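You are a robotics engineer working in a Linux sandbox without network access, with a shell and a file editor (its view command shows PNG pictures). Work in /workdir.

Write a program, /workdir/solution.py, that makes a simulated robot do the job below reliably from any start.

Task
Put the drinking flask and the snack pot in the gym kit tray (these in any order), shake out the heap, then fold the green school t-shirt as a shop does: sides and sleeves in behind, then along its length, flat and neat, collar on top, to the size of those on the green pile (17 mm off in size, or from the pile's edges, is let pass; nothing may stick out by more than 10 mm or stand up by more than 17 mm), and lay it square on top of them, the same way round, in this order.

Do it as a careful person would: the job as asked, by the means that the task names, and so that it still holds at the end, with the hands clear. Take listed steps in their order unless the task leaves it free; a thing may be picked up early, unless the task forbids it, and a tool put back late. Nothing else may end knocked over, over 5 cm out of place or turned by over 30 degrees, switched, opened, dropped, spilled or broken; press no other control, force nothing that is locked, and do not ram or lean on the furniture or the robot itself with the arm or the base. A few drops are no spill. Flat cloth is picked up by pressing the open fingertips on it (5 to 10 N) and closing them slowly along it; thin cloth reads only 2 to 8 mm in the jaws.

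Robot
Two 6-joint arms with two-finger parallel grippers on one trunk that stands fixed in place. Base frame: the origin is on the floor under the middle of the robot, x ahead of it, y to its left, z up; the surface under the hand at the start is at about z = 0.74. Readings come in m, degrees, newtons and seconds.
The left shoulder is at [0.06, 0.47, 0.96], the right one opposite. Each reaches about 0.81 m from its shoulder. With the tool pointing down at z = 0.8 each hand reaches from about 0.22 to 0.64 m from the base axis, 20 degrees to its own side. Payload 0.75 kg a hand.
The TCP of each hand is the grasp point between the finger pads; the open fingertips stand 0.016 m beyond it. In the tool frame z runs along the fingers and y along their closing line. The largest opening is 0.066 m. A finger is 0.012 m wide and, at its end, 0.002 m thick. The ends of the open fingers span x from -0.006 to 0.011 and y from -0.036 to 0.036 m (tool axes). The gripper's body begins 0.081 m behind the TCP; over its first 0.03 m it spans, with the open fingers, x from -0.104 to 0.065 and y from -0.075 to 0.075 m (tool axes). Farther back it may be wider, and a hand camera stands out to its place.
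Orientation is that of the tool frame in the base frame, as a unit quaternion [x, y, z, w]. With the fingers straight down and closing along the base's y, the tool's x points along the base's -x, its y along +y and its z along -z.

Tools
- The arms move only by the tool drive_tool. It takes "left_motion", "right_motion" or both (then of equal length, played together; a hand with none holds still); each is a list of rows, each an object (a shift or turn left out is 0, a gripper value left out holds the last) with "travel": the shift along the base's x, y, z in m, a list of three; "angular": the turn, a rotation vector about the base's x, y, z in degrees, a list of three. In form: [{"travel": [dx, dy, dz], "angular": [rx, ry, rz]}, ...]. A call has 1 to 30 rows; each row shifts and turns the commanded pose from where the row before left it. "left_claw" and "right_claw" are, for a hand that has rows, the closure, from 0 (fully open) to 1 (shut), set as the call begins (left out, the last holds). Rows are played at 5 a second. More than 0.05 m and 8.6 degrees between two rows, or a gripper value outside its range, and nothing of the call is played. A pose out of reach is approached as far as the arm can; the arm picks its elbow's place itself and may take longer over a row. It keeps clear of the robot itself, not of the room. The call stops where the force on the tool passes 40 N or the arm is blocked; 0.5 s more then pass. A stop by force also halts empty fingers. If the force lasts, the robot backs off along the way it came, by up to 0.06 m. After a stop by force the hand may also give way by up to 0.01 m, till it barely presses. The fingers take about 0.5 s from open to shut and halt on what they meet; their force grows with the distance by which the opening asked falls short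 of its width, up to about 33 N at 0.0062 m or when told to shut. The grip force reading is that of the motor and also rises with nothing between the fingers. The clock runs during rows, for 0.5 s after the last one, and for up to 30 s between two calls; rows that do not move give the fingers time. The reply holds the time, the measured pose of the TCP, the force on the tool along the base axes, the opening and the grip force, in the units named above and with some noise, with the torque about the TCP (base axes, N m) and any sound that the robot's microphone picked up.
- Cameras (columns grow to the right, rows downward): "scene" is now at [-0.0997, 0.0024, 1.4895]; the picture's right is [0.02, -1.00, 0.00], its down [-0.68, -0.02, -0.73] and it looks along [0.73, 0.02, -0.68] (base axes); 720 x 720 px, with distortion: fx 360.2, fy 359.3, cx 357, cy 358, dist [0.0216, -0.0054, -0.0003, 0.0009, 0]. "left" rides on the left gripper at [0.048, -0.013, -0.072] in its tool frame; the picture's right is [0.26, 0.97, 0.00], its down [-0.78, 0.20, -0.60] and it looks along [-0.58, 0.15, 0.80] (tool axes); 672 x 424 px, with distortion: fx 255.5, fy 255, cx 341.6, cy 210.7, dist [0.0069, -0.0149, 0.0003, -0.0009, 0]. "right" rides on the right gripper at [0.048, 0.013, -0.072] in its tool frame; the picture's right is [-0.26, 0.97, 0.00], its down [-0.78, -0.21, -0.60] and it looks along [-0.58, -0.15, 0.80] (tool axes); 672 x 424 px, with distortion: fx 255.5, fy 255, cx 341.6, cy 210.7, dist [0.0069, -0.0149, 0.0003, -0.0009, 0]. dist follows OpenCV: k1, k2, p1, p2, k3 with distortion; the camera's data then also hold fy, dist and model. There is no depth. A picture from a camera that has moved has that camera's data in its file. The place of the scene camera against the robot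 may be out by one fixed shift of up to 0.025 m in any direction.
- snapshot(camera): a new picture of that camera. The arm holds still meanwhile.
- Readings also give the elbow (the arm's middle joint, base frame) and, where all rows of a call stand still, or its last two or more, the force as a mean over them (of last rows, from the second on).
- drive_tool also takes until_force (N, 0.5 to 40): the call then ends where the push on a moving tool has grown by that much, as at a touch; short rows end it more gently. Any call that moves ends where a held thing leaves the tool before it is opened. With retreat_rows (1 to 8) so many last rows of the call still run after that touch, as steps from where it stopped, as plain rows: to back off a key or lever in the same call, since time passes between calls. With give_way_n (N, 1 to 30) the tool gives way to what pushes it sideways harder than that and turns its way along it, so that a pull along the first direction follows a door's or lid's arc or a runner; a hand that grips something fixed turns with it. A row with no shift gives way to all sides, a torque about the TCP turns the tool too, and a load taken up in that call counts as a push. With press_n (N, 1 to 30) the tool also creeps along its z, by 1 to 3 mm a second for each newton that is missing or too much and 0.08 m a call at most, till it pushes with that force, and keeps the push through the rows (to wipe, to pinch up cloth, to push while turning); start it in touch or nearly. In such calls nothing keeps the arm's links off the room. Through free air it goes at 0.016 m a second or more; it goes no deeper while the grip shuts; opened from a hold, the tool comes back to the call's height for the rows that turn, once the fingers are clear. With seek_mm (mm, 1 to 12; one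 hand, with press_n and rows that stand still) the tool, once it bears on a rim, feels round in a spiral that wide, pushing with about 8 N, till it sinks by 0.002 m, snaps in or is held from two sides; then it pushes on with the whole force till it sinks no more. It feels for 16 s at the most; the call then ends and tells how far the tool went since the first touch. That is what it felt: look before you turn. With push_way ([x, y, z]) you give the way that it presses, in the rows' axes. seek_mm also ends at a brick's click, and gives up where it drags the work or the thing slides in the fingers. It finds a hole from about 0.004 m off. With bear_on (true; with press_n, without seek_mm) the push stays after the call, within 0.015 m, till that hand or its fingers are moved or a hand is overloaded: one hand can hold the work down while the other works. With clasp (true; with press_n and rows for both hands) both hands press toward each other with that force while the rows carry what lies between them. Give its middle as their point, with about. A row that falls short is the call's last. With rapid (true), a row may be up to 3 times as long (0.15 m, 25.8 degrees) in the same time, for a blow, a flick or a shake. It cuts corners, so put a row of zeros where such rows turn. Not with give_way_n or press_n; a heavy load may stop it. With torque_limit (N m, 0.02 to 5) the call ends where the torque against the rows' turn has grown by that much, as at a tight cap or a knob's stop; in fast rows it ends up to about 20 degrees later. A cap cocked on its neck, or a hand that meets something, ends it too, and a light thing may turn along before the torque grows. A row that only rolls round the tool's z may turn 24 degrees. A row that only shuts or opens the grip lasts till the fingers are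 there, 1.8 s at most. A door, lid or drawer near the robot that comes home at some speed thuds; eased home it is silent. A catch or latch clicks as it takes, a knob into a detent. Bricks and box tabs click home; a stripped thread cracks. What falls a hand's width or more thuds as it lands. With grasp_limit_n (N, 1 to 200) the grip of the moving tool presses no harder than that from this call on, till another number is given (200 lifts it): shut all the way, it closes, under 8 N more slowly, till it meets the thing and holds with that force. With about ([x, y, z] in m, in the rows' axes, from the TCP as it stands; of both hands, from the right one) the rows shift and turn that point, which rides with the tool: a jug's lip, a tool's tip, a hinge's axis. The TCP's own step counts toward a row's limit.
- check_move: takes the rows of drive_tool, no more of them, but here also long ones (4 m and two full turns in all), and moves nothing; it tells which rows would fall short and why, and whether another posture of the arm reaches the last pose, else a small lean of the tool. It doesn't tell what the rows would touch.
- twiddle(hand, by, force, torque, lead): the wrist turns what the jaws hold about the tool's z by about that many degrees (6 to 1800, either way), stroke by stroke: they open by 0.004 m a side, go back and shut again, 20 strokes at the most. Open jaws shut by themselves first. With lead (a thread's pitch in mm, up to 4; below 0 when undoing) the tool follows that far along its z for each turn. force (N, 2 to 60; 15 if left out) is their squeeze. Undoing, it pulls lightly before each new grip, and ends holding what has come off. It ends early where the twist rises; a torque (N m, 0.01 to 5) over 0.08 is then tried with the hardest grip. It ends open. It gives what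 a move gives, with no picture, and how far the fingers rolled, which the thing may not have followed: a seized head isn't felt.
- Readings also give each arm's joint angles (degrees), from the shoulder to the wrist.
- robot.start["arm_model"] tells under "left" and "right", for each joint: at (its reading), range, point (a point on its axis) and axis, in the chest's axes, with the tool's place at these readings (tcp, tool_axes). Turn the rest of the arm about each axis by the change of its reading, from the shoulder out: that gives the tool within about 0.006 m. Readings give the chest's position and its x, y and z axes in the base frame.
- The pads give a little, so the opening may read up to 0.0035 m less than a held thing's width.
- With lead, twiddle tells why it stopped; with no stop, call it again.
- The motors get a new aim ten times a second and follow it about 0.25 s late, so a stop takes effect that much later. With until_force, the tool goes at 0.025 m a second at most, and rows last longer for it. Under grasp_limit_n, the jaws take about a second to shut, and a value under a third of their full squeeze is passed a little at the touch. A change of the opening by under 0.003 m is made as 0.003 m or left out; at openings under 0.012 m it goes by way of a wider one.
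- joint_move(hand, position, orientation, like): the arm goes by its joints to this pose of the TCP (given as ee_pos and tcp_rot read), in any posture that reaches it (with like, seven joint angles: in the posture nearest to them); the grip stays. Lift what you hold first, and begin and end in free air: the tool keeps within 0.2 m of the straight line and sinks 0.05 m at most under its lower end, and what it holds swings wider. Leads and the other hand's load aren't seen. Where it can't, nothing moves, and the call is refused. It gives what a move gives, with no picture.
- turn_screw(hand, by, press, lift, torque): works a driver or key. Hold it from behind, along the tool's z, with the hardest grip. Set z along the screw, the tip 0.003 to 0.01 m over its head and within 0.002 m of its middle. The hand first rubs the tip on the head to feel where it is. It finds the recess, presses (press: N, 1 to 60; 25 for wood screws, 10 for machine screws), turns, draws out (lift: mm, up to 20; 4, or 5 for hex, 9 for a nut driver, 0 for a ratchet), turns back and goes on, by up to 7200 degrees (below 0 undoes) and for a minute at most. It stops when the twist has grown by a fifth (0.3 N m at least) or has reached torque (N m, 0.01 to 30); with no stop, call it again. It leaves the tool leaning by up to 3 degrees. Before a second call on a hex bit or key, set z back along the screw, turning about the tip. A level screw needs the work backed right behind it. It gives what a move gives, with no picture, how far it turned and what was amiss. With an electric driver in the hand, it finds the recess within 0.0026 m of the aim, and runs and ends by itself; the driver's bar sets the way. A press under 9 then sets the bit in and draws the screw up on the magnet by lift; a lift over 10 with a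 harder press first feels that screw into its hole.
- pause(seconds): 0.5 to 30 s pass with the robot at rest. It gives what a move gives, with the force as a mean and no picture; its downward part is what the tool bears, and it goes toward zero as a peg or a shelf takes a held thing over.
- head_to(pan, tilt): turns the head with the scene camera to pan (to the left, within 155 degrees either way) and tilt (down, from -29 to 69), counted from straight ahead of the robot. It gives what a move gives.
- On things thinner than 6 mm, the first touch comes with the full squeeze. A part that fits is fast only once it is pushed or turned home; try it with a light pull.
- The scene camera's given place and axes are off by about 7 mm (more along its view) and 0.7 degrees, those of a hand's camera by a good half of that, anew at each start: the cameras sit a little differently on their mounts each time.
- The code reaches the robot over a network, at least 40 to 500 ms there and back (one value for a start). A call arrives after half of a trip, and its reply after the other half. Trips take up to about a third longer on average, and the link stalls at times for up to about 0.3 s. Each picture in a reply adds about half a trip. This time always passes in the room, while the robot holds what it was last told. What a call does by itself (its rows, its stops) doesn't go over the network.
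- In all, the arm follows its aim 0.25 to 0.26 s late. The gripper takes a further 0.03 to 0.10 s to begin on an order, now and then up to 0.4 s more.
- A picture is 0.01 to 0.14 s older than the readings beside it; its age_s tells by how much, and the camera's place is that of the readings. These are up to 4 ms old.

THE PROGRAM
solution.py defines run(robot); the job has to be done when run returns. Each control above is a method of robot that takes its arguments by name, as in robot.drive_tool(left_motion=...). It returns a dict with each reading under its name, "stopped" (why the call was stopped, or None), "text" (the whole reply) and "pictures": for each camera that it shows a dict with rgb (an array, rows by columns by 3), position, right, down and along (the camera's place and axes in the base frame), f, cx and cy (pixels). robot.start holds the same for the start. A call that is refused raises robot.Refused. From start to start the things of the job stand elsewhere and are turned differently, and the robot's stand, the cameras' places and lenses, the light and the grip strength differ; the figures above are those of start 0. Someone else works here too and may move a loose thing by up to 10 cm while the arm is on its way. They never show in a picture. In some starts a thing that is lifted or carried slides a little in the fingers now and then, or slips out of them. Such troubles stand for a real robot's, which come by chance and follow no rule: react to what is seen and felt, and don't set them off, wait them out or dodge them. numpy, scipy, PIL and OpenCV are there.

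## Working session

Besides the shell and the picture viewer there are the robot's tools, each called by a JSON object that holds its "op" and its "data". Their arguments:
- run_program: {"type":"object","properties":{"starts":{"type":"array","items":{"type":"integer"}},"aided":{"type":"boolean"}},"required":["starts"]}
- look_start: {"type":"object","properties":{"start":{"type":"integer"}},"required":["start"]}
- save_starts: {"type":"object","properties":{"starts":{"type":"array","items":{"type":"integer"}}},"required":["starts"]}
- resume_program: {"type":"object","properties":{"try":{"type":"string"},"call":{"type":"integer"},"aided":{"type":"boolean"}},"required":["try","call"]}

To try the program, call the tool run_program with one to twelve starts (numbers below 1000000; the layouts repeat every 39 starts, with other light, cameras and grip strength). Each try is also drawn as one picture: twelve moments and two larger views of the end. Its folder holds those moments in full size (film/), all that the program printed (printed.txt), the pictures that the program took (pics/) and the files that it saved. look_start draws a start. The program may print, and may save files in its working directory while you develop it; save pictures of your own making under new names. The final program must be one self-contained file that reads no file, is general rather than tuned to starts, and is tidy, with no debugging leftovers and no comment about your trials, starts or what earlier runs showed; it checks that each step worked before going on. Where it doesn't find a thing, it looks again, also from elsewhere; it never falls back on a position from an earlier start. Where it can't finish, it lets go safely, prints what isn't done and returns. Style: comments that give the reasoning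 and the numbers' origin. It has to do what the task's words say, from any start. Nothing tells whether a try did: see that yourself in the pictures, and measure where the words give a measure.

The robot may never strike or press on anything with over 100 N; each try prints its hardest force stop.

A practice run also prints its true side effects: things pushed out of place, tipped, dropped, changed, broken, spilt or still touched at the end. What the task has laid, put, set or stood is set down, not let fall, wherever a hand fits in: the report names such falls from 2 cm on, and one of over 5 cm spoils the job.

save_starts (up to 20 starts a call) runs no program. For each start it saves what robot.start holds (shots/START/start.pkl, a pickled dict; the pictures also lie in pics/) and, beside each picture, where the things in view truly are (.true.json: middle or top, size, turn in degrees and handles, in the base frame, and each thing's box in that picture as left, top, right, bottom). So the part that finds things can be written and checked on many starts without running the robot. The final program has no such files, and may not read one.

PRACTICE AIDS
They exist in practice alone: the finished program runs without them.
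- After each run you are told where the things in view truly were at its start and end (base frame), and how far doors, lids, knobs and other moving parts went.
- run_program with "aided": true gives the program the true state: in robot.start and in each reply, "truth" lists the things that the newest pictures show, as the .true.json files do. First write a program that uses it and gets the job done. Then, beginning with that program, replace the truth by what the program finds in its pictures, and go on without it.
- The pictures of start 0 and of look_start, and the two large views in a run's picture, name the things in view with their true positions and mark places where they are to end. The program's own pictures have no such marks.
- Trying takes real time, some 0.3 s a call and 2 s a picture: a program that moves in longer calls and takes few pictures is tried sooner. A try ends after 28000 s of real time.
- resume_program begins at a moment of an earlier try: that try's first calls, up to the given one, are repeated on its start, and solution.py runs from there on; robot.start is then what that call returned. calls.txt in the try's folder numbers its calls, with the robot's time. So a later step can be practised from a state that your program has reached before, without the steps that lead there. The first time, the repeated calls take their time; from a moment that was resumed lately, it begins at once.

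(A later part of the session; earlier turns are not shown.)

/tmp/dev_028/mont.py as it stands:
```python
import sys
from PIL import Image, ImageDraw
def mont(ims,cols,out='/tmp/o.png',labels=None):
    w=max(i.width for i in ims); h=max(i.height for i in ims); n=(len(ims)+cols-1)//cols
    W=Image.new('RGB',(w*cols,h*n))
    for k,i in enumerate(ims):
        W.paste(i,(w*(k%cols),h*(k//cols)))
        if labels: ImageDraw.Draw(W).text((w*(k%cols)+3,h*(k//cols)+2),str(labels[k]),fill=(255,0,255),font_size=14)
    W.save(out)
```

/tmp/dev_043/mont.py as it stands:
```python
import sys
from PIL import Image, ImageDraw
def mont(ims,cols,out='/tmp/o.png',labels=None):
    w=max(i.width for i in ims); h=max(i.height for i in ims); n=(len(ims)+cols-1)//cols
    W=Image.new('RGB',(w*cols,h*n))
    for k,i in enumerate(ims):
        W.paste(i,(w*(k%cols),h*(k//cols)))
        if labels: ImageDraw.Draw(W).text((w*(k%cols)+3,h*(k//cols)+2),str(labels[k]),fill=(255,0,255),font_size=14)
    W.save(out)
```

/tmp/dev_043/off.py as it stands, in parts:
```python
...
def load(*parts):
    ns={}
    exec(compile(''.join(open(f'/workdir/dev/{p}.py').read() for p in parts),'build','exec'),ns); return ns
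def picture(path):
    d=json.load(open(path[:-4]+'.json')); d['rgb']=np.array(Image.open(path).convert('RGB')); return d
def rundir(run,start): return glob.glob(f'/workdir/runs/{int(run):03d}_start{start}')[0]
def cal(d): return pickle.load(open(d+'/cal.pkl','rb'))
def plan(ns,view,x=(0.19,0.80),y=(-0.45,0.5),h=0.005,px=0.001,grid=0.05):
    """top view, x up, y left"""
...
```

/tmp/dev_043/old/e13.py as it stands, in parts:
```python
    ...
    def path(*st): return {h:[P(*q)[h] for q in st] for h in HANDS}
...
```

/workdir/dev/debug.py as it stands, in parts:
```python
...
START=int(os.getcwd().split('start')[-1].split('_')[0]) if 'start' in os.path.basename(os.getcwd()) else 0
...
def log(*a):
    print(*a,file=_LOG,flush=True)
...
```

{"op": "run_program", "data": {"starts": [17,12,42,40,58], "aided": true}}

```text
start 17: the program ran to its end; ended at 253 s after 131 calls; force stops 0; side effects: none; picture: runs/045_start17/film.png
truly, at the start (base frame, m): drinking flask middle [0.659, -0.239, 0.797], turned -88.0 degrees; gym tray top [0.622, -0.367, 0.75], turned -88.0 degrees; snack pot middle [0.571, -0.242, 0.762], turned -88.0 degrees; green school t-shirt middle [0.46, 0.137, 0.774], its own corners (two of the hem, then the upper outer ends) [[0.453, 0.093, 0.741], [0.433, 0.143, 0.742], [0.451, 0.253, 0.741], [0.518, 0.097, 0.741]], the middle of its top edge [0.461, 0.167, 0.796], 18% lying open; folded green t-shirt middle [0.383, -0.329, 0.777], turned -87.0 degrees; folded green t-shirt middle [0.395, -0.323, 0.756], turned -89.0 degrees; pile board middle [0.483, -0.321, 0.743], turned -88.0 degrees; gym kit tray middle [0.622, -0.367, 0.761], turned -88.0 degrees; striped face towel middle [0.816, -0.339, 0.764],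 its own corners [[0.881, -0.231, 0.743], [0.812, -0.385, 0.742], [0.855, -0.449, 0.743], [0.73, -0.205, 0.746]], 28% lying open
truly, at the end (base frame, m): drinking flask middle [0.671, -0.32, 0.789], turned -79.0 degrees; gym tray top [0.622, -0.367, 0.75], turned -88.0 degrees; snack pot middle [0.596, -0.375, 0.766], turned -79.0 degrees; green school t-shirt middle [0.529, 0.123, 0.75], its own corners (two of the hem, then the upper outer ends) [[0.536, 0.381, 0.742], [0.451, 0.129, 0.757], [0.527, -0.086, 0.749], [0.333, 0.186, 0.748]], the middle of its top edge [0.488, -0.025, 0.742], 49% lying open; folded green t-shirt middle [0.383, -0.329, 0.777], turned -87.0 degrees; folded green t-shirt middle [0.395, -0.323, 0.756], turned -89.0 degrees; pile board middle [0.483, -0.321, 0.743], turned -88.0 degrees; gym kit tray middle [0.622, -0.367, 0.761], turned -88.0 degrees
The fold has failed: the shirt does not fall open.
The fold has failed: the shirt does not fall open.
Stopped, as the shirt does not fall open. Not done: shake out the shirt, fold it and lay it on the pile; push the pile back to its place.

start 12: the program ran to its end; ended at 241 s after 134 calls; force stops 0; side effects: none; picture: runs/045_start12/film.png
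truly, at the start (base frame, m): drinking flask middle [0.653, -0.214, 0.797], turned -89.0 degrees; gym tray top [0.614, -0.342, 0.75], turned -89.0 degrees; snack pot middle [0.565, -0.216, 0.762], turned -89.0 degrees; green school t-shirt middle [0.457, 0.141, 0.772], its own corners (two of the hem, then the upper outer ends) [[0.536, 0.145, 0.741], [0.464, 0.137, 0.741], [0.408, 0.239, 0.741], [0.512, 0.064, 0.741]], the middle of its top edge [0.373, 0.163, 0.745], 21% lying open; folded green t-shirt middle [0.375, -0.3, 0.777], turned -87.0 degrees; folded green t-shirt middle [0.386, -0.295, 0.756], turned -90.0 degrees; pile board middle [0.475, -0.293, 0.743], turned -89.0 degrees
truly, at the end (base frame, m): drinking flask middle [0.647, -0.315, 0.801], turned -89.0 degrees; gym tray top [0.614, -0.342, 0.75], turned -89.0 degrees; snack pot middle [0.595, -0.351, 0.766], turned -89.0 degrees; green school t-shirt middle [0.346, -0.027, 0.757], its own corners (two of the hem, then the upper outer ends) [[0.403, 0.008, 0.751], [0.395, -0.083, 0.77], [0.365, 0.007, 0.772], [0.384, -0.057, 0.751]], the middle of its top edge [0.441, -0.011, 0.742], 26% lying open; folded green t-shirt middle [0.375, -0.273, 0.777], turned -87.0 degrees; folded green t-shirt middle [0.387, -0.276, 0.756], turned -89.0 degrees; pile board middle [0.475, -0.293, 0.743], turned -89.0 degrees; gym kit tray middle [0.614, -0.342, 0.761], turned -89.0 degrees
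The fold has failed: the left hand cannot reach [ 0.43  -0.206  0.825].
Stopped, as the left hand cannot reach [ 0.43  -0.206  0.825]. Not done: shake out the shirt, fold it and lay it on the pile; push the pile back to its place.

start 42: the program ran to its end; ended at 280 s after 150 calls; force stops 2, the hardest at 40 N; side effects: none; picture: runs/045_start42/film.png
truly, at the start (base frame, m): drinking flask middle [0.649, -0.24, 0.797], turned -89.0 degrees; gym tray top [0.609, -0.368, 0.75], turned -89.0 degrees; snack pot middle [0.561, -0.242, 0.762], turned -89.0 degrees; green school t-shirt middle [0.46, 0.137, 0.774], its own corners (two of the hem, then the upper outer ends) [[0.453, 0.093, 0.741], [0.433, 0.143, 0.742], [0.45, 0.253, 0.741], [0.518, 0.097, 0.741]], the middle of its top edge [0.46, 0.167, 0.796], 18% lying open; folded green t-shirt middle [0.37, -0.325, 0.777], turned -88.0 degrees; folded green t-shirt middle [0.38, -0.32, 0.756], turned -90.0 degrees; pile board middle [0.47, -0.318, 0.743], turned -89.0 degrees; gym kit tray middle [0.609, -0.368, 0.761], turned -89.0 degrees
truly, at the end (base frame, m): drinking flask middle [0.645, -0.341, 0.801], turned -89.0 degrees; gym tray top [0.609, -0.369, 0.75], turned -89.0 degrees; snack pot middle [0.595, -0.38, 0.766], turned -90.0 degrees; green school t-shirt middle [0.424, 0.08, 0.748], its own corners (two of the hem, then the upper outer ends) [[0.248, -0.087, 0.76], [0.474, -0.066, 0.743], [0.607, 0.227, 0.745], [0.387, 0.148, 0.741]], the middle of its top edge [0.448, 0.247, 0.742], 61% lying open; folded green t-shirt middle [0.37, -0.325, 0.777], turned -88.0 degrees; folded green t-shirt middle [0.38, -0.32, 0.756], turned -90.0 degrees; pile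 board middle [0.47, -0.318, 0.743], turned -89.0 degrees; gym kit tray middle [0.609, -0.369, 0.761], turned -89.0 degrees
The fold has failed: the shirt does not fall open.
The fold has failed: a move was stopped: stopped in row 2 (right hand): the force on the tool passed its limit at 40 N (the readings are from after the stop); the commanded pose is now the measured one.
Stopped, as a move was stopped: stopped in row 2 (right hand): the force on the tool passed its limit at 40 N (the readings are from after the stop); the commanded pose is now the measured one. Not done: shake out the shirt, fold it and lay it on the pile; push the pile back to its place.

start 40: the program ran to its end; ended at 162 s after 77 calls; force stops 1, the hardest at 40 N; side effects: none; picture: runs/045_start40/film.png
truly, at the start (base frame, m): drinking flask middle [0.671, -0.233, 0.797], turned -92.0 degrees; gym tray top [0.625, -0.359, 0.75], turned -92.0 degrees; snack pot middle [0.583, -0.231, 0.762], turned -92.0 degrees; green school t-shirt middle [0.46, 0.163, 0.774], its own corners (two of the hem, then the upper outer ends) [[0.467, 0.207, 0.741], [0.487, 0.157, 0.742], [0.469, 0.048, 0.741], [0.402, 0.203, 0.741]], the middle of its top edge [0.459, 0.133, 0.796], 18% lying open; folded green t-shirt middle [0.389, -0.305, 0.777], turned -90.0 degrees
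truly, at the end (base frame, m): drinking flask middle [0.678, -0.315, 0.79], turned -83.0 degrees; gym tray top [0.625, -0.359, 0.75], turned -92.0 degrees; snack pot middle [0.601, -0.367, 0.766], turned -88.0 degrees; green school t-shirt middle [0.563, 0.259, 0.757], its own corners (two of the hem, then the upper outer ends) [[0.537, 0.109, 0.742], [0.505, 0.084, 0.742], [0.5, 0.313, 0.763], [0.483, 0.226, 0.762]], the middle of its top edge [0.647, 0.41, 0.745], 31% lying open; folded green t-shirt middle [0.389, -0.305, 0.777], turned -90.0 degrees; folded green t-shirt middle [0.399, -0.302, 0.756], turned -93.0 degrees; pile board middle [0.489, -0.303, 0.743], turned -92.0 degrees; gym kit tray middle [0.625, -0.359, 0.761], turned -92.0 degrees
The fold has failed: the heap does not come apart.
Stopped, as the heap does not come apart. Not done: shake out the shirt, fold it and lay it on the pile; push the pile back to its place.

start 58: the program ran to its end; ended at 278 s after 136 calls; force stops 1, the hardest at 40 N; side effects: none; picture: runs/045_start58/film.png
truly, at the start (base frame, m): drinking flask middle [0.649, -0.21, 0.797], turned -86.0 degrees; gym tray top [0.616, -0.34, 0.75], turned -86.0 degrees; snack pot middle [0.561, -0.216, 0.762], turned -86.0 degrees; green school t-shirt middle [0.463, 0.159, 0.772], its own corners (two of the hem, then the upper outer ends) [[0.384, 0.155, 0.741], [0.456, 0.163, 0.741], [0.512, 0.061, 0.741], [0.408, 0.236, 0.741]], the middle of its top edge [0.547, 0.137, 0.745], 20% lying open; folded green t-shirt middle [0.375, -0.309, 0.777], turned -85.0 degrees; folded green t-shirt middle [0.387, -0.301, 0.756], turned -87.0 degrees; pile board middle [0.475, -0.297, 0.743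], turned -86.0 degrees; gym kit tray middle [0.616, -0.34, 0.761], turned -86.0 degrees
truly, at the end (base frame, m): drinking flask middle [0.657, -0.317, 0.801], turned -84.0 degrees; gym tray top [0.616, -0.34, 0.75], turned -86.0 degrees; snack pot middle [0.601, -0.36, 0.766], turned -90.0 degrees; green school t-shirt middle [0.473, 0.137, 0.751], its own corners (two of the hem, then the upper outer ends) [[0.488, -0.069, 0.759], [0.479, -0.086, 0.742], [0.323, 0.232, 0.746], [0.443, 0.243, 0.76]], the middle of its top edge [0.459, 0.316, 0.742], 43% lying open; folded green t-shirt middle [0.375, -0.309, 0.777], turned -85.0 degrees; folded green t-shirt middle [0.387, -0.301, 0.756], turned -87.0 degrees; pile board middle [0.475, -0.297, 0.743], turned -86.0 degrees; gym kit tray middle [0.616, -0.34, 0.761], turned -86.0 degrees
The fold has failed: the first side does not fold.
Stopped, as the first side does not fold. Not done: shake out the shirt, fold it and lay it on the pile; push the pile back to its place.
```

```bash
cd /workdir; for s in 17 12 42 40 58; do echo "=== $s"; grep -v '^\[\|  pic\|  locate' runs/045_start$s/log.txt | cut -c1-200; grep '^\[' runs/045_start$s/log.txt | tail -1 | cut -c1-30; done
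```

```text
=== 17
ONE [0.406 0.242]
strip [[0.43, 0.101], [0.692, 0.445]] [0.391 0.054]
ONE [0.43  0.101]
strip [[0.492, 0.116], [0.416, 0.215], [0.711, 0.432]] [0.348 0.312 0.069]
ONE [0.492 0.116]
strip [[0.402, 0.077], [0.684, 0.442]] [0.43 0.04]
found 0.0063 [ 6.8800e-01 -1.0900e-01  1.2923e+02] [[0.343, -0.162], [0.03, 0.089]]
clear -12
TROUBLE the shirt does not fall open
ONE [ 0.343 -0.018]
strip [[0.5, 0.008], [0.344, 0.106], [0.66, 0.447]] [0.445 0.44  0.025]
ONE [0.5   0.008]
strip [[0.454, 0.104], [0.674, 0.441]] [0.377 0.033]
ONE [0.454 0.104]
strip [[0.375, 0.086], [0.681, 0.443]] [0.437 0.041]
found 0.0007 [0.303 0.072 4.046] [[0.307, 0.172], [0.283, -0.229]]
NEXT left hem [0.293 0.225]
MISSED ['left']
found 0.0052 [  0.707   0.262 227.996] [[0.04, -0.112], [0.369, 0.187]]
clear -10
TROUBLE the shirt does not fall open
[1810|252.7] park         L [0
=== 12
ONE [0.408 0.255]
strip [[0.372, 0.077], [0.696, 0.451]] [0.446 0.056]
found 0.0047 [ 6.93000e-01 -7.60000e-02  1.37784e+02] [[0.299, -0.19], [0.025, 0.113]]
clear 4
NEXT left shoulder [0.316 0.082]
MISSED ['left']
print cells 0
FLAT False -1 [0.42, -0.108, 92.769] astray 0.14 crease [0.157 0.146 0.143 0.135 0.138 0.143 0.139] print 1286
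MISSED ['right']
FLAT True -1 [0.338, -0.107, 86.303] astray 0.15 crease [0.089 0.086 0.086 0.087 0.09  0.093 0.097] print 0
SIDE2 [-0.013 -0.15 ]
SIDE2 [ 0.316 -0.244]
STRIP [ 0.342 -0.125 84.236] 0.43 [0.156 0.168 0.178 0.184 0.19  0.193 0.197]
STRIP [6.16000e-01 1.10000e-02 1.81234e+02] 0.404 [0.16  0.168 0.176 0.182 0.184 0.187 0.192]
ASIDE -0.004 half 0.06
SHORT 0.022
SHORT 0.0
PACKET [ 0.222 -0.006  4.637] 0.246 [0.183 0.183 0.184 0.187 0.19  0.193 0.194]
BELOW 0.339 0.0
END pile [ 0.367 -0.274  2.691] half 0.083
TROUBLE the left hand cannot reach [ 0.43  -0.206  0.825]
[1557|241.0] park         L [0
=== 42
ONE [0.403 0.241]
strip [[0.511, 0.019], [0.388, 0.137], [0.685, 0.453]] [0.434 0.39  0.048]
ONE [0.511 0.019]
strip [[0.29, 0.178], [0.4, 0.08], [0.675, 0.461]] [0.434 0.427 0.044]
ONE [0.29  0.178]
strip [[0.419, 0.105]] [0.397]
ONE [0.419 0.105]
strip [[0.349, 0.119], [0.672, 0.446]] [0.428 0.033]
found 0.0189 [  0.692  -0.138 100.348] [[0.401, 0.021], [0.011, 0.09]]
clear -66
TROUBLE the shirt does not fall open
ONE [0.569 0.356]
strip [[0.411, 0.153], [0.69, 0.474]] [0.364 0.062]
ONE [0.411 0.153]
strip [[0.448, 0.107], [0.596, 0.239]] [0.381 0.198]
ONE [0.448 0.107]
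strip [[0.336, 0.128], [0.417, 0.066], [0.674, 0.45]] [0.434 0.43  0.032]
found 0.003 [ 7.55000e-01 -5.80000e-02  1.47973e+02] [[0.295, -0.19], [0.085, 0.151]]
clear 8
NEXT left shoulder [0.362 0.031]
print cells 0
FLAT False -1 [0.428, -0.159, 95.719] astray 0.4 crease [0.001 0.177 0.141 0.142 0.141 0.143 0.139] print 1484
MISSED ['right']
MISSED ['right']
TROUBLE a move was stopped: stopped in row 2 (right hand): the force on the tool passed its limit at 40 N (the readings are from after the stop); the commanded pose is now the measured one
[2050|279.8] park         L [0
=== 40
ONE [0.353 0.176]
strip [[0.518, 0.111], [0.432, 0.211], [0.714, 0.449]] [0.338 0.302 0.071]
ONE [0.518 0.111]
strip [[0.387, 0.159], [0.663, 0.448]] [0.369 0.031]
ONE [0.387 0.159]
strip [[0.38, 0.137], [0.701, 0.423]] [0.394 0.053]
ONE [0.38  0.137]
strip [[0.5, 0.081], [0.694, 0.445]] [0.37  0.055]
TROUBLE the heap does not come apart
[ 946|161.9] park         L [0
=== 58
ONE [0.384 0.25 ]
strip [[0.362, 0.061], [0.67, 0.439]] [0.464 0.028]
MISSED ['right']
MISSED ['right']
found 0.0049 [ 7.04000e-01 -8.20000e-02  1.38834e+02] [[0.318, -0.204], [0.037, 0.108]]
clear 2
NEXT left shoulder [0.319 0.072]
print cells 266
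FLAT False 1 [0.49, -0.122, 92.079] astray 0.27 crease [0.129 0.126 0.124 0.124 0.126 0.13  0.134] print 1407
FLAT True 1 [0.515, -0.112, 92.332] astray 0.05 crease [0.105 0.094 0.088 0.082 0.093 0.105 0.117] print 0
FLAT False 1 [0.502, -0.108, 89.852] astray 0.18 crease [0.111 0.109 0.108 0.106 0.106 0.102 0.106] print 289
FLAT True 1 [0.57, -0.106, 97.89] astray 0.09 crease [0.054 0.053 0.053 0.062 0.077 0.085 0.099] print 0
FLAT False 1 [0.591, -0.109, 100.816] astray 0.18 crease [0.051 0.053 0.062 0.068 0.077 0.082 0.096] print 257
FLAT True 1 [0.569, -0.104, 96.228] astray 0.18 crease [0.053 0.055 0.056 0.063 0.073 0.081 0.091] print 0
TROUBLE the first side does not fold
[1546|277.6] park         L [0
```

```bash
cd /workdir; cat > /tmp/t/seq.py <<'E'
"""seq.py RUN START [from to cols px]: top views of all scene pictures from the first heap picture on"""
import sys,re; sys.path.insert(0,'/workdir/dev')
from off import *
ns=load('motion','camera')
d=rundir(sys.argv[1],sys.argv[2]); fix=cal(d)[0]; P=pickle.load(open(d+'/pics.pkl','rb'))
L=open(d+'/log.txt').read(); first=int(re.findall(r'pic (\d+)_scene',L.split('\nONE')[0])[-1]) if '\nONE' in L else 0
a=[float(x) for x in sys.argv[3:]]+[0,999,5,0.0022][len(sys.argv)-3:]
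ims=[];T=[]
for p in P:
    n=int(p['file'][:3])
    if 'scene' not in p['file'] or n<max(first,a[0]) or n>a[1]: continue
    v=ns['View'](picture(f"{d}/pics/{p['file']}"),fix)
    im,dr,to=plan(ns,v,x=(0.19,0.78),y=(-0.2,0.5),px=a[3],h=0.005,grid=0)
    for t in p['truth'] or []:
        if t['name']=='green school t-shirt':
            for k,c in enumerate(t['own_corners']+[t['neck']]):
                u,w=to(c); dr.ellipse((u-2,w-2,u+2,w+2),outline=(255,255,255)); dr.text((u+4,w),['H1','H2','S2','S1','N'][k],fill=(255,255,255))
    T.append(p['file'][:3]); ims.append(im)
mont(ims,int(a[2]),'/tmp/p.png',T)
E
python3 /tmp/t/seq.py 45 17; cp /tmp/p.png /tmp/p1.png; python3 /tmp/t/seq.py 45 42; cp /tmp/p.png /tmp/p2.png;  python3 /tmp/t/seq.py 45 40
```

```text
(no output)
```

View /tmp/p1.png

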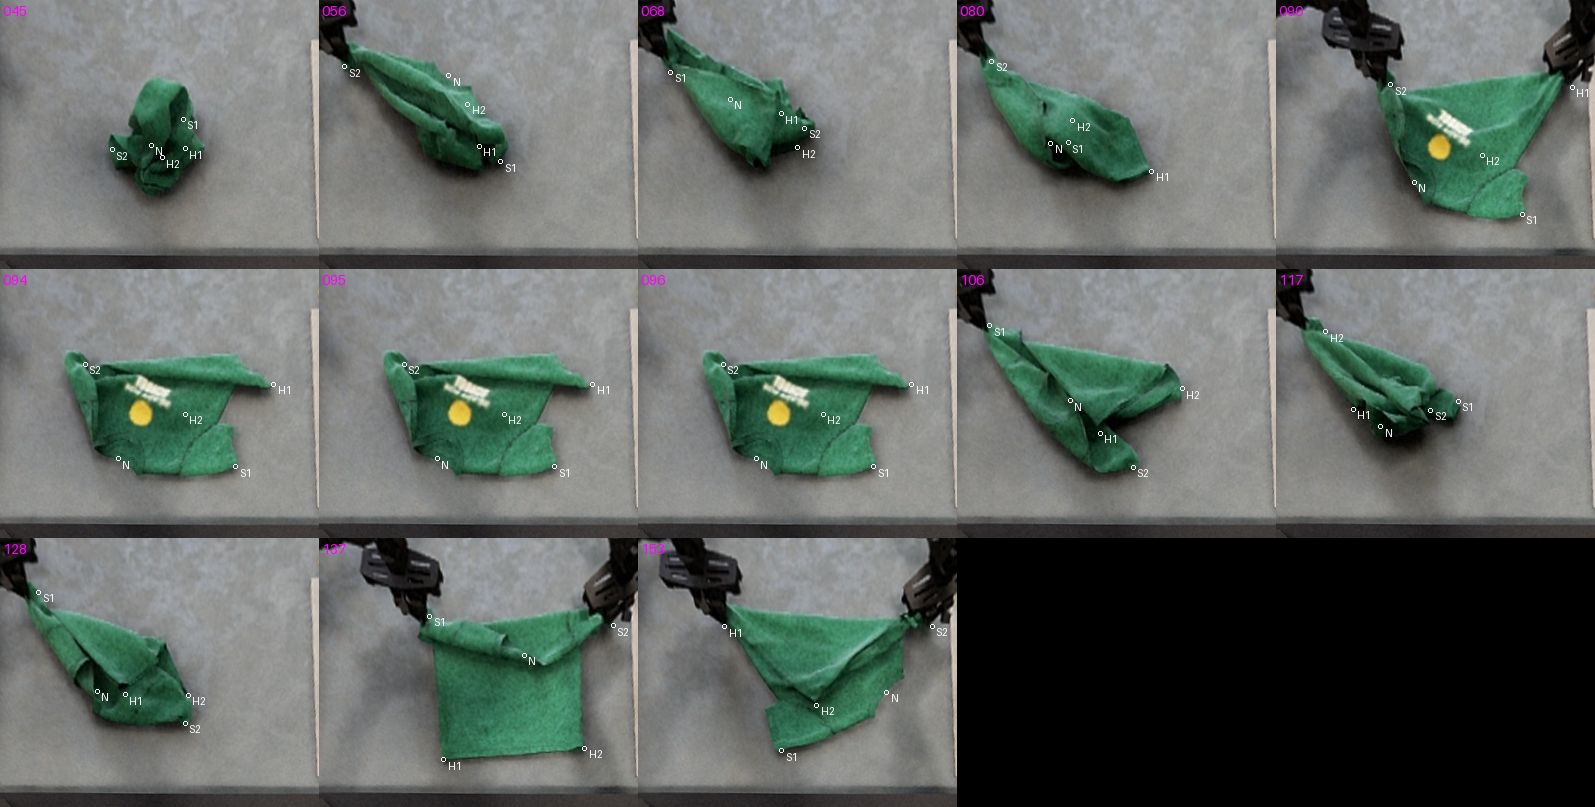

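View /tmp/p2.png

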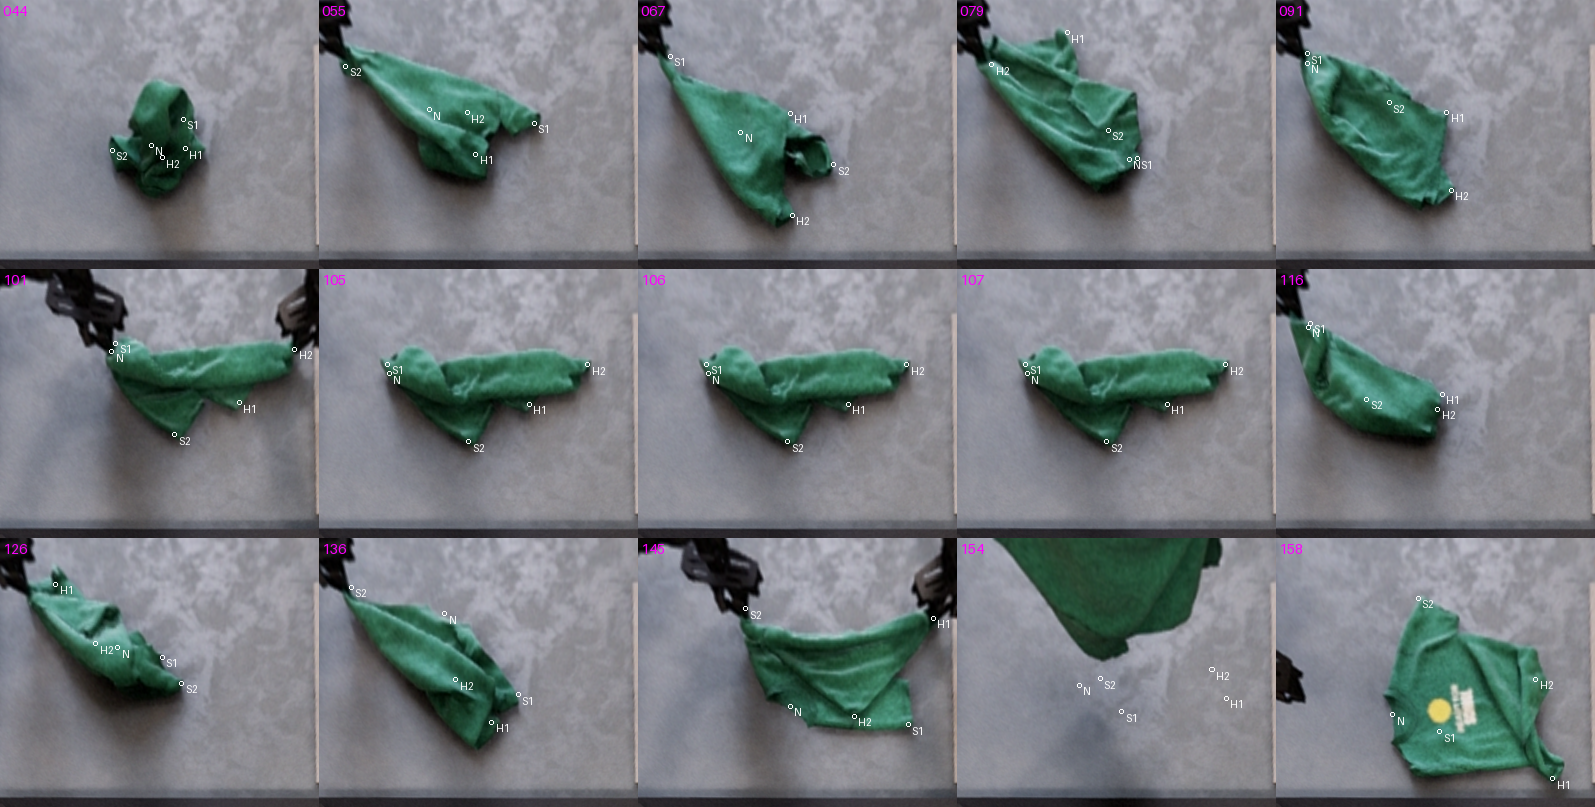

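View /tmp/p.png

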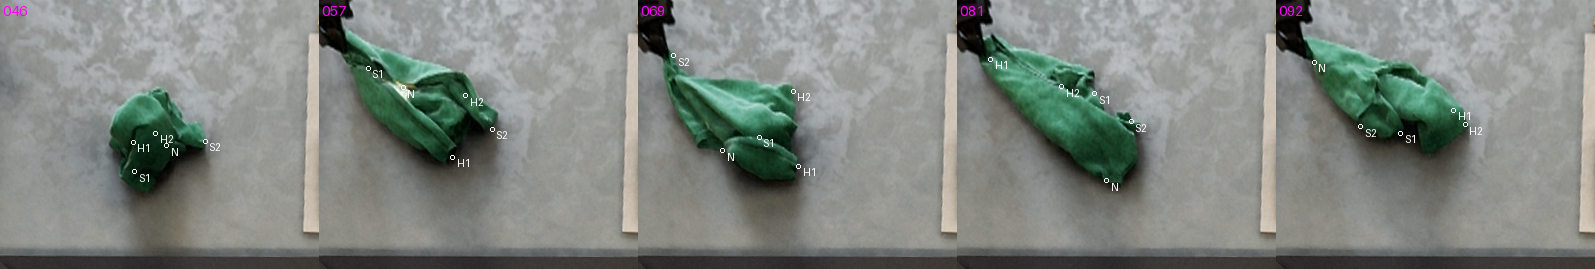

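```bash
cd /workdir; for s in 17 40; do echo == $s; sed '/^ONE/q' runs/045_start$s/log.txt | grep -v '  pic' | tail -28 | cut -c1-190; done; for s in 42 40 58; do echo == $s; grep -B2 'limit at' runs/045_start$s/log.txt | grep '^\[' | cut -c1-230; done
```

```text
== 17
[  39| 20.5] lost         R [ 0.57  -0.242  0.81 ] e=[ -5  -4 -19] l=20 F=[ 0  0 -7] w=47.1
[  43| 22.5] lost         R [ 0.602 -0.375  0.817] e=[ -5  -2 -13] l=21 F=[14  3 -5] w=47.1
  locate tray [ 0.619 -0.362  2.425] q=0.57 err [-3.  5.]
[  49| 24.5] lost         R [ 0.61  -0.372  0.784] e=[-1  0  3] l=22 F=[ 3 -1  4] w=47.1
[  53| 26.7] press        R [ 0.61  -0.371  0.763] e=[ -2   0 -18] l=22 F=[2 0 3] w=47.1
[  58| 29.0] press        R [ 0.612 -0.372  0.759] e=[ 0  0 -1] l=23 F=[-2  0  7] w=47.1
[  62| 30.4] grip         R [ 0.61  -0.37   0.755] e=[-2  1 -1] l=22 F=[-5 -1  3] w=63.5
[  65| 31.9] stow         R [ 0.575 -0.374  0.888] e=[ -4  -1 -19] l=21 F=[ 1  0 -6] w=63.5
[  66| 33.3] take         R [ 0.628 -0.247  0.883] e=[-3 -1 -7] l=22 F=[-13  -5   0] w=66.1
  locate flask [ 0.658 -0.235  0.592] q=0.61 err [-1.  4.]
  locate tray [ 0.619 -0.362  2.875] q=0.76 err [-3.  5.]
[  70| 35.1] take         R [ 0.651 -0.237  0.825] e=[-5 -1 -7] l=21 F=[-14  -5   1] w=66.1
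[  74| 36.7] take         R [ 0.664 -0.234  0.795] e=[-6  0 -7] l=21 F=[-15  -6   3] w=66.1
[  77| 38.5] grip         R [ 0.666 -0.234  0.796] e=[-3  0 -6] l=22 F=[2 1 2] w=42.2
[  80| 40.0] lost         R [ 0.661 -0.235  0.866] e=[ -5  -1 -30] l=20 F=[ 2  1 -6] w=42.2
[  83| 41.8] lost         R [ 0.661 -0.336  0.887] e=[ -1  -1 -22] l=20 F=[21  4 -1] w=42.2
  locate tray [ 0.618 -0.362  2.766] q=0.78 err [-4.  5.]
[  88| 43.8] lost         R [ 0.662 -0.335  0.848] e=[-1  0  0] l=22 F=[2 1 4] w=42.2
[  91| 46.1] press        R [ 0.664 -0.335  0.831] e=[  1   0 -17] l=23 F=[3 1 7] w=42.2
[  95| 48.3] press        R [ 0.664 -0.335  0.831] e=[1 0 2] l=23 F=[-2  0  6] w=42.2
[  99| 49.8] grip         R [ 0.663 -0.335  0.827] e=[ 0  0 -1] l=22 F=[0 0 2] w=56.2
[ 101| 51.1] stow         R [ 0.634 -0.344  0.889] e=[ -1   2 -18] l=21 F=[16  3 -3] w=56.2
[ 104| 53.8] park         L [0.328 0.401 0.965] e=[-2  1  5] l=1 F=[ 5 -1 -1] w=66.1 R [ 0.332 -0.416  0.96 ] e=[2 4 0] l=1 F=[8 1 0] w=66.1
  locate tray [ 0.619 -0.362  2.966] q=0.68 err [-3.  5.]
  locate pot [ 0.595 -0.368  9.851] q=0.75 err [-1.  7.]
  locate flask [ 0.668 -0.304  4.78 ] q=0.28 err [-3. 16.]
  locate pile [ 0.375 -0.318  2.696] q=0.64 err [-8. 11.]
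ONE [0.406 0.242]
== 40
[  46| 26.0] lost         R [ 0.577 -0.233  0.81 ] e=[ -6  -4 -18] l=21 F=[ 6  3 -7] w=47.9
[  50| 28.2] lost         R [ 0.598 -0.365  0.813] e=[ -7  -1 -15] l=20 F=[14  4 -5] w=47.9
  locate tray [ 0.619 -0.353 -1.346] q=0.57 err [-6.  6.]
[  56| 30.9] lost         R [ 0.609 -0.362  0.778] e=[-3  0 -1] l=22 F=[-4 -3  4] w=47.9
[  60| 33.4] press        R [ 0.61  -0.362  0.76 ] e=[ -2   0 -20] l=22 F=[0 1 4] w=47.9
[  66| 35.9] press        R [ 0.612 -0.361  0.758] e=[0 1 1] l=22 F=[-4 -1  6] w=47.9
[  70| 37.5] grip         R [ 0.611 -0.362  0.756] e=[-1  0  1] l=22 F=[-2  0  4] w=62.6
[  72| 39.2] stow         R [ 0.578 -0.363  0.888] e=[ -3  -3 -19] l=20 F=[ 1  0 -6] w=62.6
[  74| 40.6] take         R [ 0.639 -0.24   0.885] e=[-5  0 -5] l=21 F=[-13  -5  -1] w=65.8
  locate flask [ 0.67  -0.229  2.193] q=0.58 err [-1.  4.]
  locate tray [ 0.62  -0.352 -1.069] q=0.79 err [-4.  7.]
[  79| 43.0] take         R [ 0.663 -0.234  0.826] e=[-6 -3 -6] l=21 F=[-15  -6   2] w=65.8
[  83| 45.2] take         R [ 0.679 -0.228  0.797] e=[-4 -3 -5] l=21 F=[-18  -7   2] w=65.8
[  87| 47.3] grip         R [ 0.68  -0.227  0.798] e=[-2 -2 -4] l=22 F=[-5 -2  4] w=42.3
[  92| 49.0] lost         R [ 0.678 -0.229  0.869] e=[ -2  -1 -29] l=23 F=[20  8 -3] w=42.3
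[  96| 51.1] lost         R [ 0.668 -0.329  0.891] e=[  1  -1 -19] l=20 F=[22  5 -1] w=42.3
  locate tray [ 0.619 -0.352 -0.982] q=0.79 err [-5.  7.]
[ 102| 53.6] lost         R [ 0.667 -0.328  0.85 ] e=[ 1 -2  0] l=22 F=[2 1 3] w=42.3
[ 108| 56.1] press        R [ 0.668 -0.328  0.834] e=[  2  -1 -16] l=23 F=[-2  0  7] w=42.3
[ 113| 58.6] press        R [ 0.668 -0.328  0.834] e=[ 2 -1  2] l=23 F=[-5 -1  6] w=42.3
[ 121| 60.2] grip         R [ 0.666 -0.329  0.829] e=[ 0 -2 -2] l=22 F=[-4 -2  3] w=56.3
[ 123| 61.7] stow         R [ 0.637 -0.337  0.89 ] e=[  0   1 -17] l=21 F=[ 9  3 -3] w=56.3
[ 126| 64.7] park         L [0.329 0.401 0.966] e=[-1  1  6] l=1 F=[ 5 -1  2] w=66.1 R [ 0.333 -0.418  0.96 ] e=[3 2 0] l=1 F=[8 2 0] w=66.1
  locate tray [ 0.62  -0.352 -0.845] q=0.71 err [-5.  7.]
  locate pot [ 0.597 -0.36   1.771] q=0.83 err [-4.  7.]
  locate flask [  0.674  -0.298 -19.344] q=0.25 err [-4. 17.]
  locate pile [ 0.381 -0.295 -1.024] q=0.62 err [-8. 10.]
ONE [0.353 0.176]
== 42
[1177|158.6] press_on     L [0.559 0.342 0.744] e=[-7  2 -2] l=1 F=[-9  2  4] w=39.7
[1185|160.1] press        L [0.56  0.342 0.74 ] e=[-5  2 -7] l=1 F=[-16   5  14] w=41.0
[1193|161.4] grip         L [0.558 0.343 0.74 ] e=[0 0 0] l=1 F=[3 0 5] w=4.0 stopped in row 4 (left hand): the force on the tool passed its limit at 40 N (the readings are from after the stop); the commanded pose is now the measu
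[1990|269.2] grip         R [ 0.502 -0.159  0.74 ] e=[-3 -1  7] l=1 F=[-18 -12  19] w=27.7
[1999|270.0] press_on     R [ 0.499 -0.157  0.741] e=[0 0 0] l=2 F=[ 9  7 -2] w=41.1 stopped in row 2 (right hand): the force on the tool passed its limit at 40 N (the readings are from after the stop); the commanded pose is now t
== 40
[ 157| 71.4] press_on     L [0.366 0.181 0.748] e=[-1  5  7] l=1 F=[-2  3  4] w=39.9
[ 173| 73.2] press        L [0.367 0.18  0.739] e=[ 0  4 -1] l=1 F=[-5  6 17] w=40.9
[ 185| 74.4] grip         L [0.366 0.183 0.739] e=[0 0 0] l=0 F=[0 1 0] w=13.3 stopped in row 2 (left hand): the force on the tool passed its limit at 40 N (the readings are from after the stop); the commanded pose is now the meas
== 58
[ 424|103.2] press_on     R [0.382 0.079 0.745] e=[-6 -3 -1] l=14 F=[ -7 -10   3] w=49.6
[ 436|105.0] press        R [0.383 0.08  0.737] e=[-5 -2 -9] l=15 F=[-11 -18  12] w=49.9
[ 463|106.0] grip         R [0.381 0.081 0.735] e=[0 0 0] l=15 F=[-4 -8  0] w=38.4 stopped in row 2 (right hand): the force on the tool passed its limit at 40 N (the readings are from after the stop); the commanded pose is now the
```

```bash
cd /workdir; python3 /tmp/t/seq.py 45 58; cp /tmp/p.png /tmp/p1.png; python3 /tmp/t/seq.py 45 12
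```

```text
(no output)
```

View /tmp/p1.png

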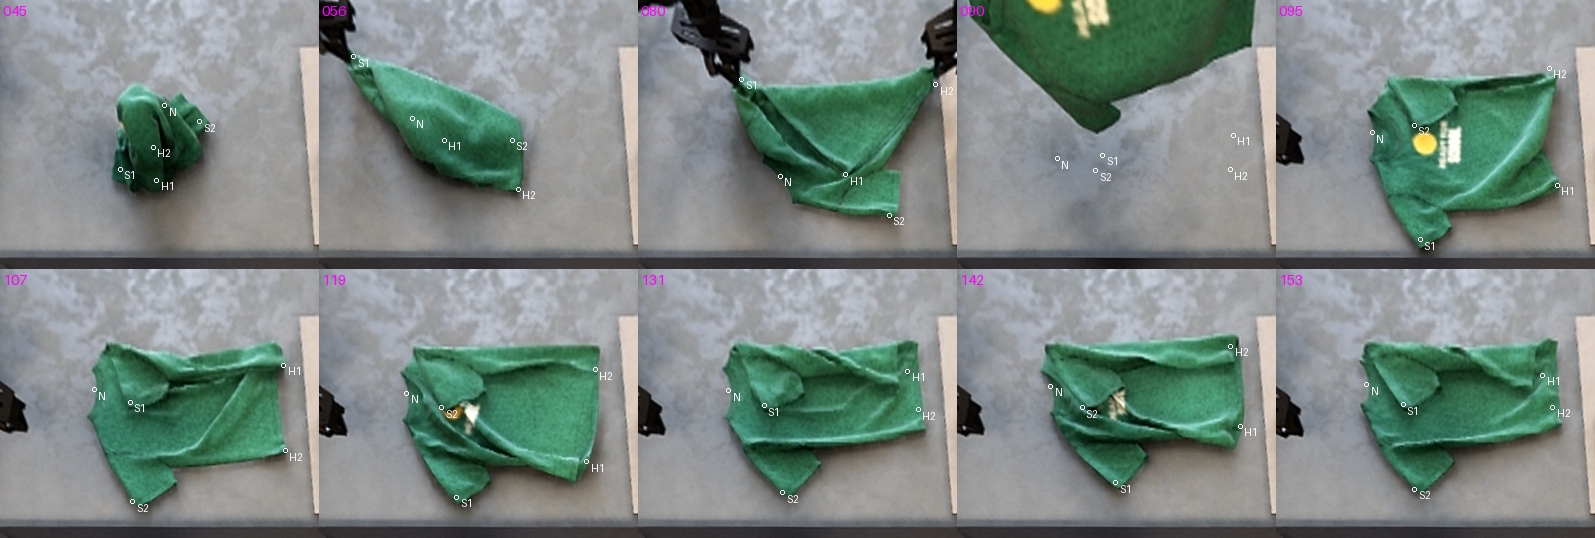

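View /tmp/p.png

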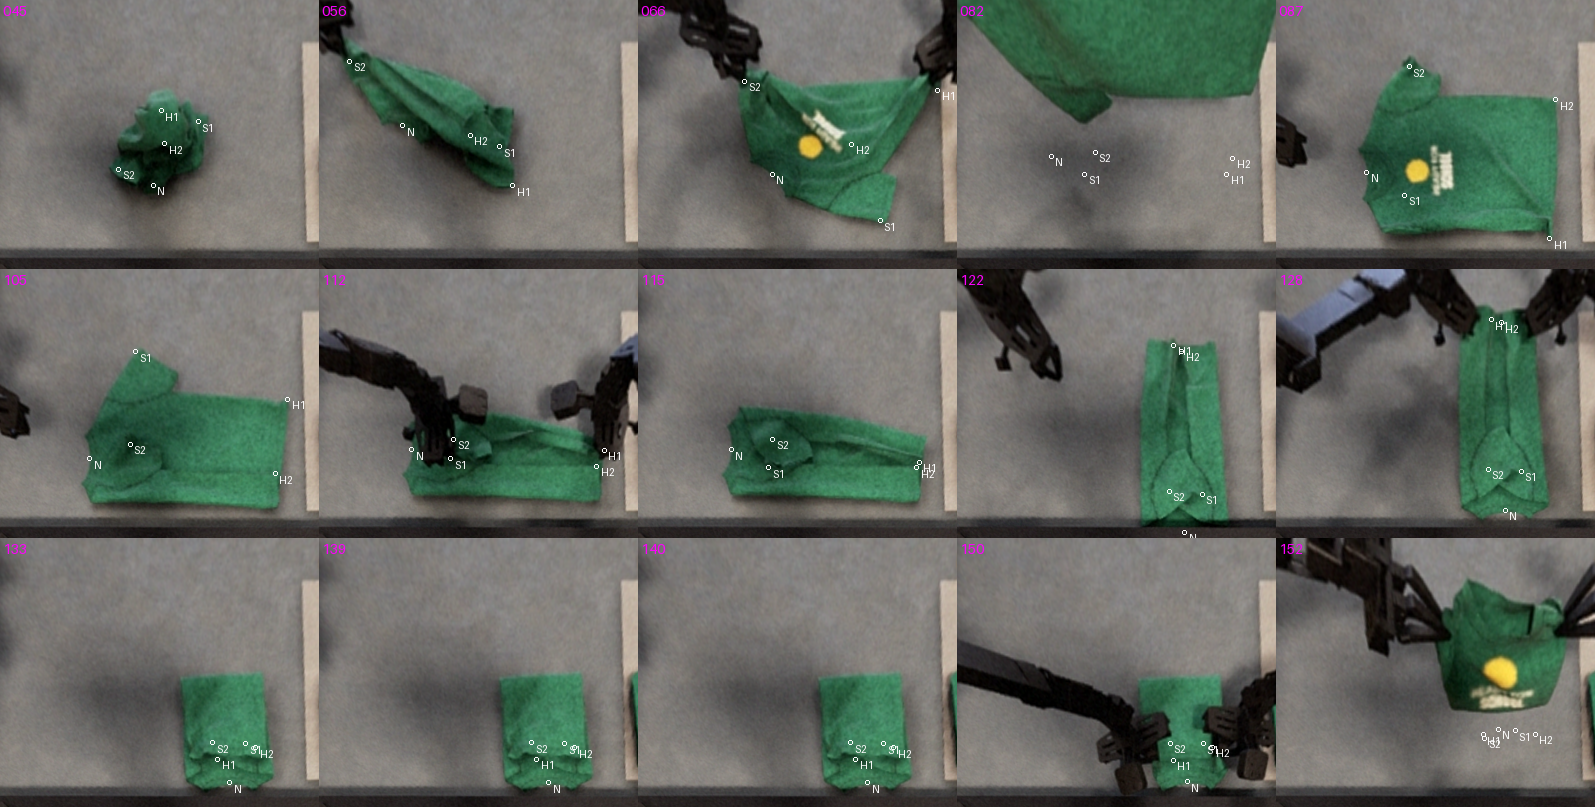

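```bash
cd /workdir; for s in 58 12 17 42; do echo == $s; grep -B5 -A6 '^MISSED' runs/045_start$s/log.txt | grep 'press  \|grip \|MISSED' | cut -c8-190; done; python3 - <<'E'
import pickle
P=pickle.load(open('/workdir/runs/045_start12/pics.pkl','rb'))
for t in P[0]['truth']:
    if 'shirt' not in t['name']: print(t)
E
```

```text
== 58
88.3] press        R [0.374 0.072 0.735] e=[ -2  -2 -13] l=12 F=[-6 -9 11] w=40.0
90.3] grip         R [0.377 0.072 0.732] e=[ 1 -2  2] l=12 F=[-3 -7  7] w=1.9
['right']
91.6] grip         R [0.369 0.08  0.734] e=[-7  5  6] l=13 F=[-1  0  7] w=29.5
96.6] press        R [0.378 0.074 0.736] e=[-3 -5 -8] l=14 F=[ -7 -12  13] w=45.6
98.5] grip         R [0.382 0.072 0.732] e=[ 1 -6  2] l=14 F=[ -7 -14   8] w=1.9
['right']
99.9] grip         R [0.375 0.081 0.735] e=[-6  2  6] l=15 F=[-4 -5  8] w=29.8
05.0] press        R [0.383 0.08  0.737] e=[-5 -2 -9] l=15 F=[-11 -18  12] w=49.9
06.0] grip         R [0.381 0.081 0.735] e=[0 0 0] l=15 F=[-4 -8  0] w=38.4 stopped in row 2 (right hand): the force on the tool passed its limit at 40 N (the readings are from after 
08.0] grip         R [0.382 0.081 0.735] e=[ 1 -1 -1] l=15 F=[-2 -2  1] w=2.2
== 12
91.2] grip         L [0.6   0.266 0.745] e=[-5  0 -6] l=8 F=[-11   4   3] w=29.8
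96.8] press        L [0.33  0.07  0.741] e=[ 1 -3 -7] l=1 F=[ 0  1 14] w=39.8
98.6] grip         L [0.334 0.071 0.739] e=[ 4 -1  4] l=2 F=[ 1  1 11] w=0.0
['left']
99.9] grip         L [0.329 0.067 0.741] e=[ 0 -6  7] l=2 F=[-2  3 13] w=29.8
04.1] press        L [0.335 0.068 0.741] e=[ 1 -2 -8] l=1 F=[-4  4 14] w=44.8
05.9] grip         L [0.339 0.068 0.74 ] e=[ 4 -2  5] l=2 F=[ 2 -1 14] w=2.9
25.0] press        R [ 0.497 -0.103  0.742] e=[-3 -3 -5] l=1 F=[-14 -10  10] w=39.6 L [0.505 0.278 0.741] e=[ 0  0 -8] l=2 F=[-4  1 14] w=40.1
26.8] grip         R [ 0.499 -0.102  0.741] e=[-1 -2  5] l=1 F=[-2 -3  9] w=1.9 L [0.507 0.275 0.741] e=[ 2 -3  5] l=1 F=[-3  1 13] w=2.9
['right']
28.0] grip         R [ 0.498 -0.101  0.742] e=[-2 -2  6] l=1 F=[-9 -8 11] w=29.5
32.5] press        R [ 0.496 -0.096  0.742] e=[-3 -5 -5] l=1 F=[-13 -11   9] w=44.3
34.3] grip         R [ 0.498 -0.095  0.741] e=[ 0 -3  6] l=1 F=[-8 -8  9] w=5.0
== 17
22.6] grip         L [0.598 0.266 0.748] e=[-7  3 -3] l=8 F=[-15   6   3] w=30.4
28.5] press        L [0.303 0.217 0.741] e=[-4  4 -2] l=2 F=[-3  4 16] w=40.7
30.3] grip         L [0.313 0.231 0.74 ] e=[ 6 18  5] l=1 F=[-1 13 18] w=1.9
['left']
31.6] grip         L [0.306 0.22  0.741] e=[-2  6  7] l=1 F=[-5  6 15] w=30.0
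36.1] press        L [0.309 0.212 0.741] e=[-2  2 -2] l=2 F=[-3  3 21] w=45.2
38.0] grip         L [0.321 0.229 0.741] e=[ 9 20  5] l=1 F=[ 0 15 22] w=2.7
== 42
58.9] press        R [ 0.505 -0.165  0.74 ] e=[-1  0 -6] l=1 F=[-6 -5 13] w=38.8 L [0.494 0.227 0.742] e=[ 4 -3 -7] l=2 F=[-2  2 12] w=39.3
60.7] grip         R [ 0.509 -0.166  0.739] e=[ 3 -1  5] l=0 F=[-7 -5  8] w=0.0 L [0.497 0.227 0.741] e=[ 6 -3  6] l=1 F=[-6  3 10] w=4.3
['right']
61.9] grip         R [ 0.5   -0.165  0.74 ] e=[-6  0  7] l=2 F=[-10  -6  18] w=27.8
66.0] press        R [ 0.505 -0.159  0.74 ] e=[-1 -1 -6] l=1 F=[-11  -8  14] w=43.9
68.0] grip         R [ 0.511 -0.16   0.739] e=[ 6 -2  5] l=1 F=[6 1 9] w=0.0
['right']
69.2] grip         R [ 0.502 -0.159  0.74 ] e=[-3 -1  7] l=1 F=[-18 -12  19] w=27.7
76.6] grip         L [0.503 0.223 0.793] e=[ 6 -4 -1] l=5 F=[10 -5 -3] w=30.0
{'name': 'drinking flask', 'centre': [0.653, -0.214, 0.797], 'size': [0.044, 0.044, 0.103], 'yaw': -89.0, 'tilt': 0, 'foot_top_z': [0.746, 0.849]}
{'name': 'gym tray', 'top': [0.614, -0.342, 0.75], 'size': [0.124, 0.144], 'yaw': -89.0}
{'name': 'snack pot', 'centre': [0.565, -0.216, 0.762], 'size': [0.05, 0.064, 0.033], 'yaw': -89.0, 'tilt': 0, 'foot_top_z': [0.746, 0.779]}
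{'name': 'pile board', 'centre': [0.475, -0.293, 0.743], 'size': [0.25, 0.44, 0.006], 'yaw': -89.0, 'tilt': 0, 'foot_top_z': [0.74, 0.746]}
{'name': 'gym kit tray', 'centre': [0.614, -0.342, 0.761], 'size': [0.13, 0.15, 0.03], 'yaw': -89.0, 'tilt': 0, 'foot_top_z': [0.746, 0.776]}
```

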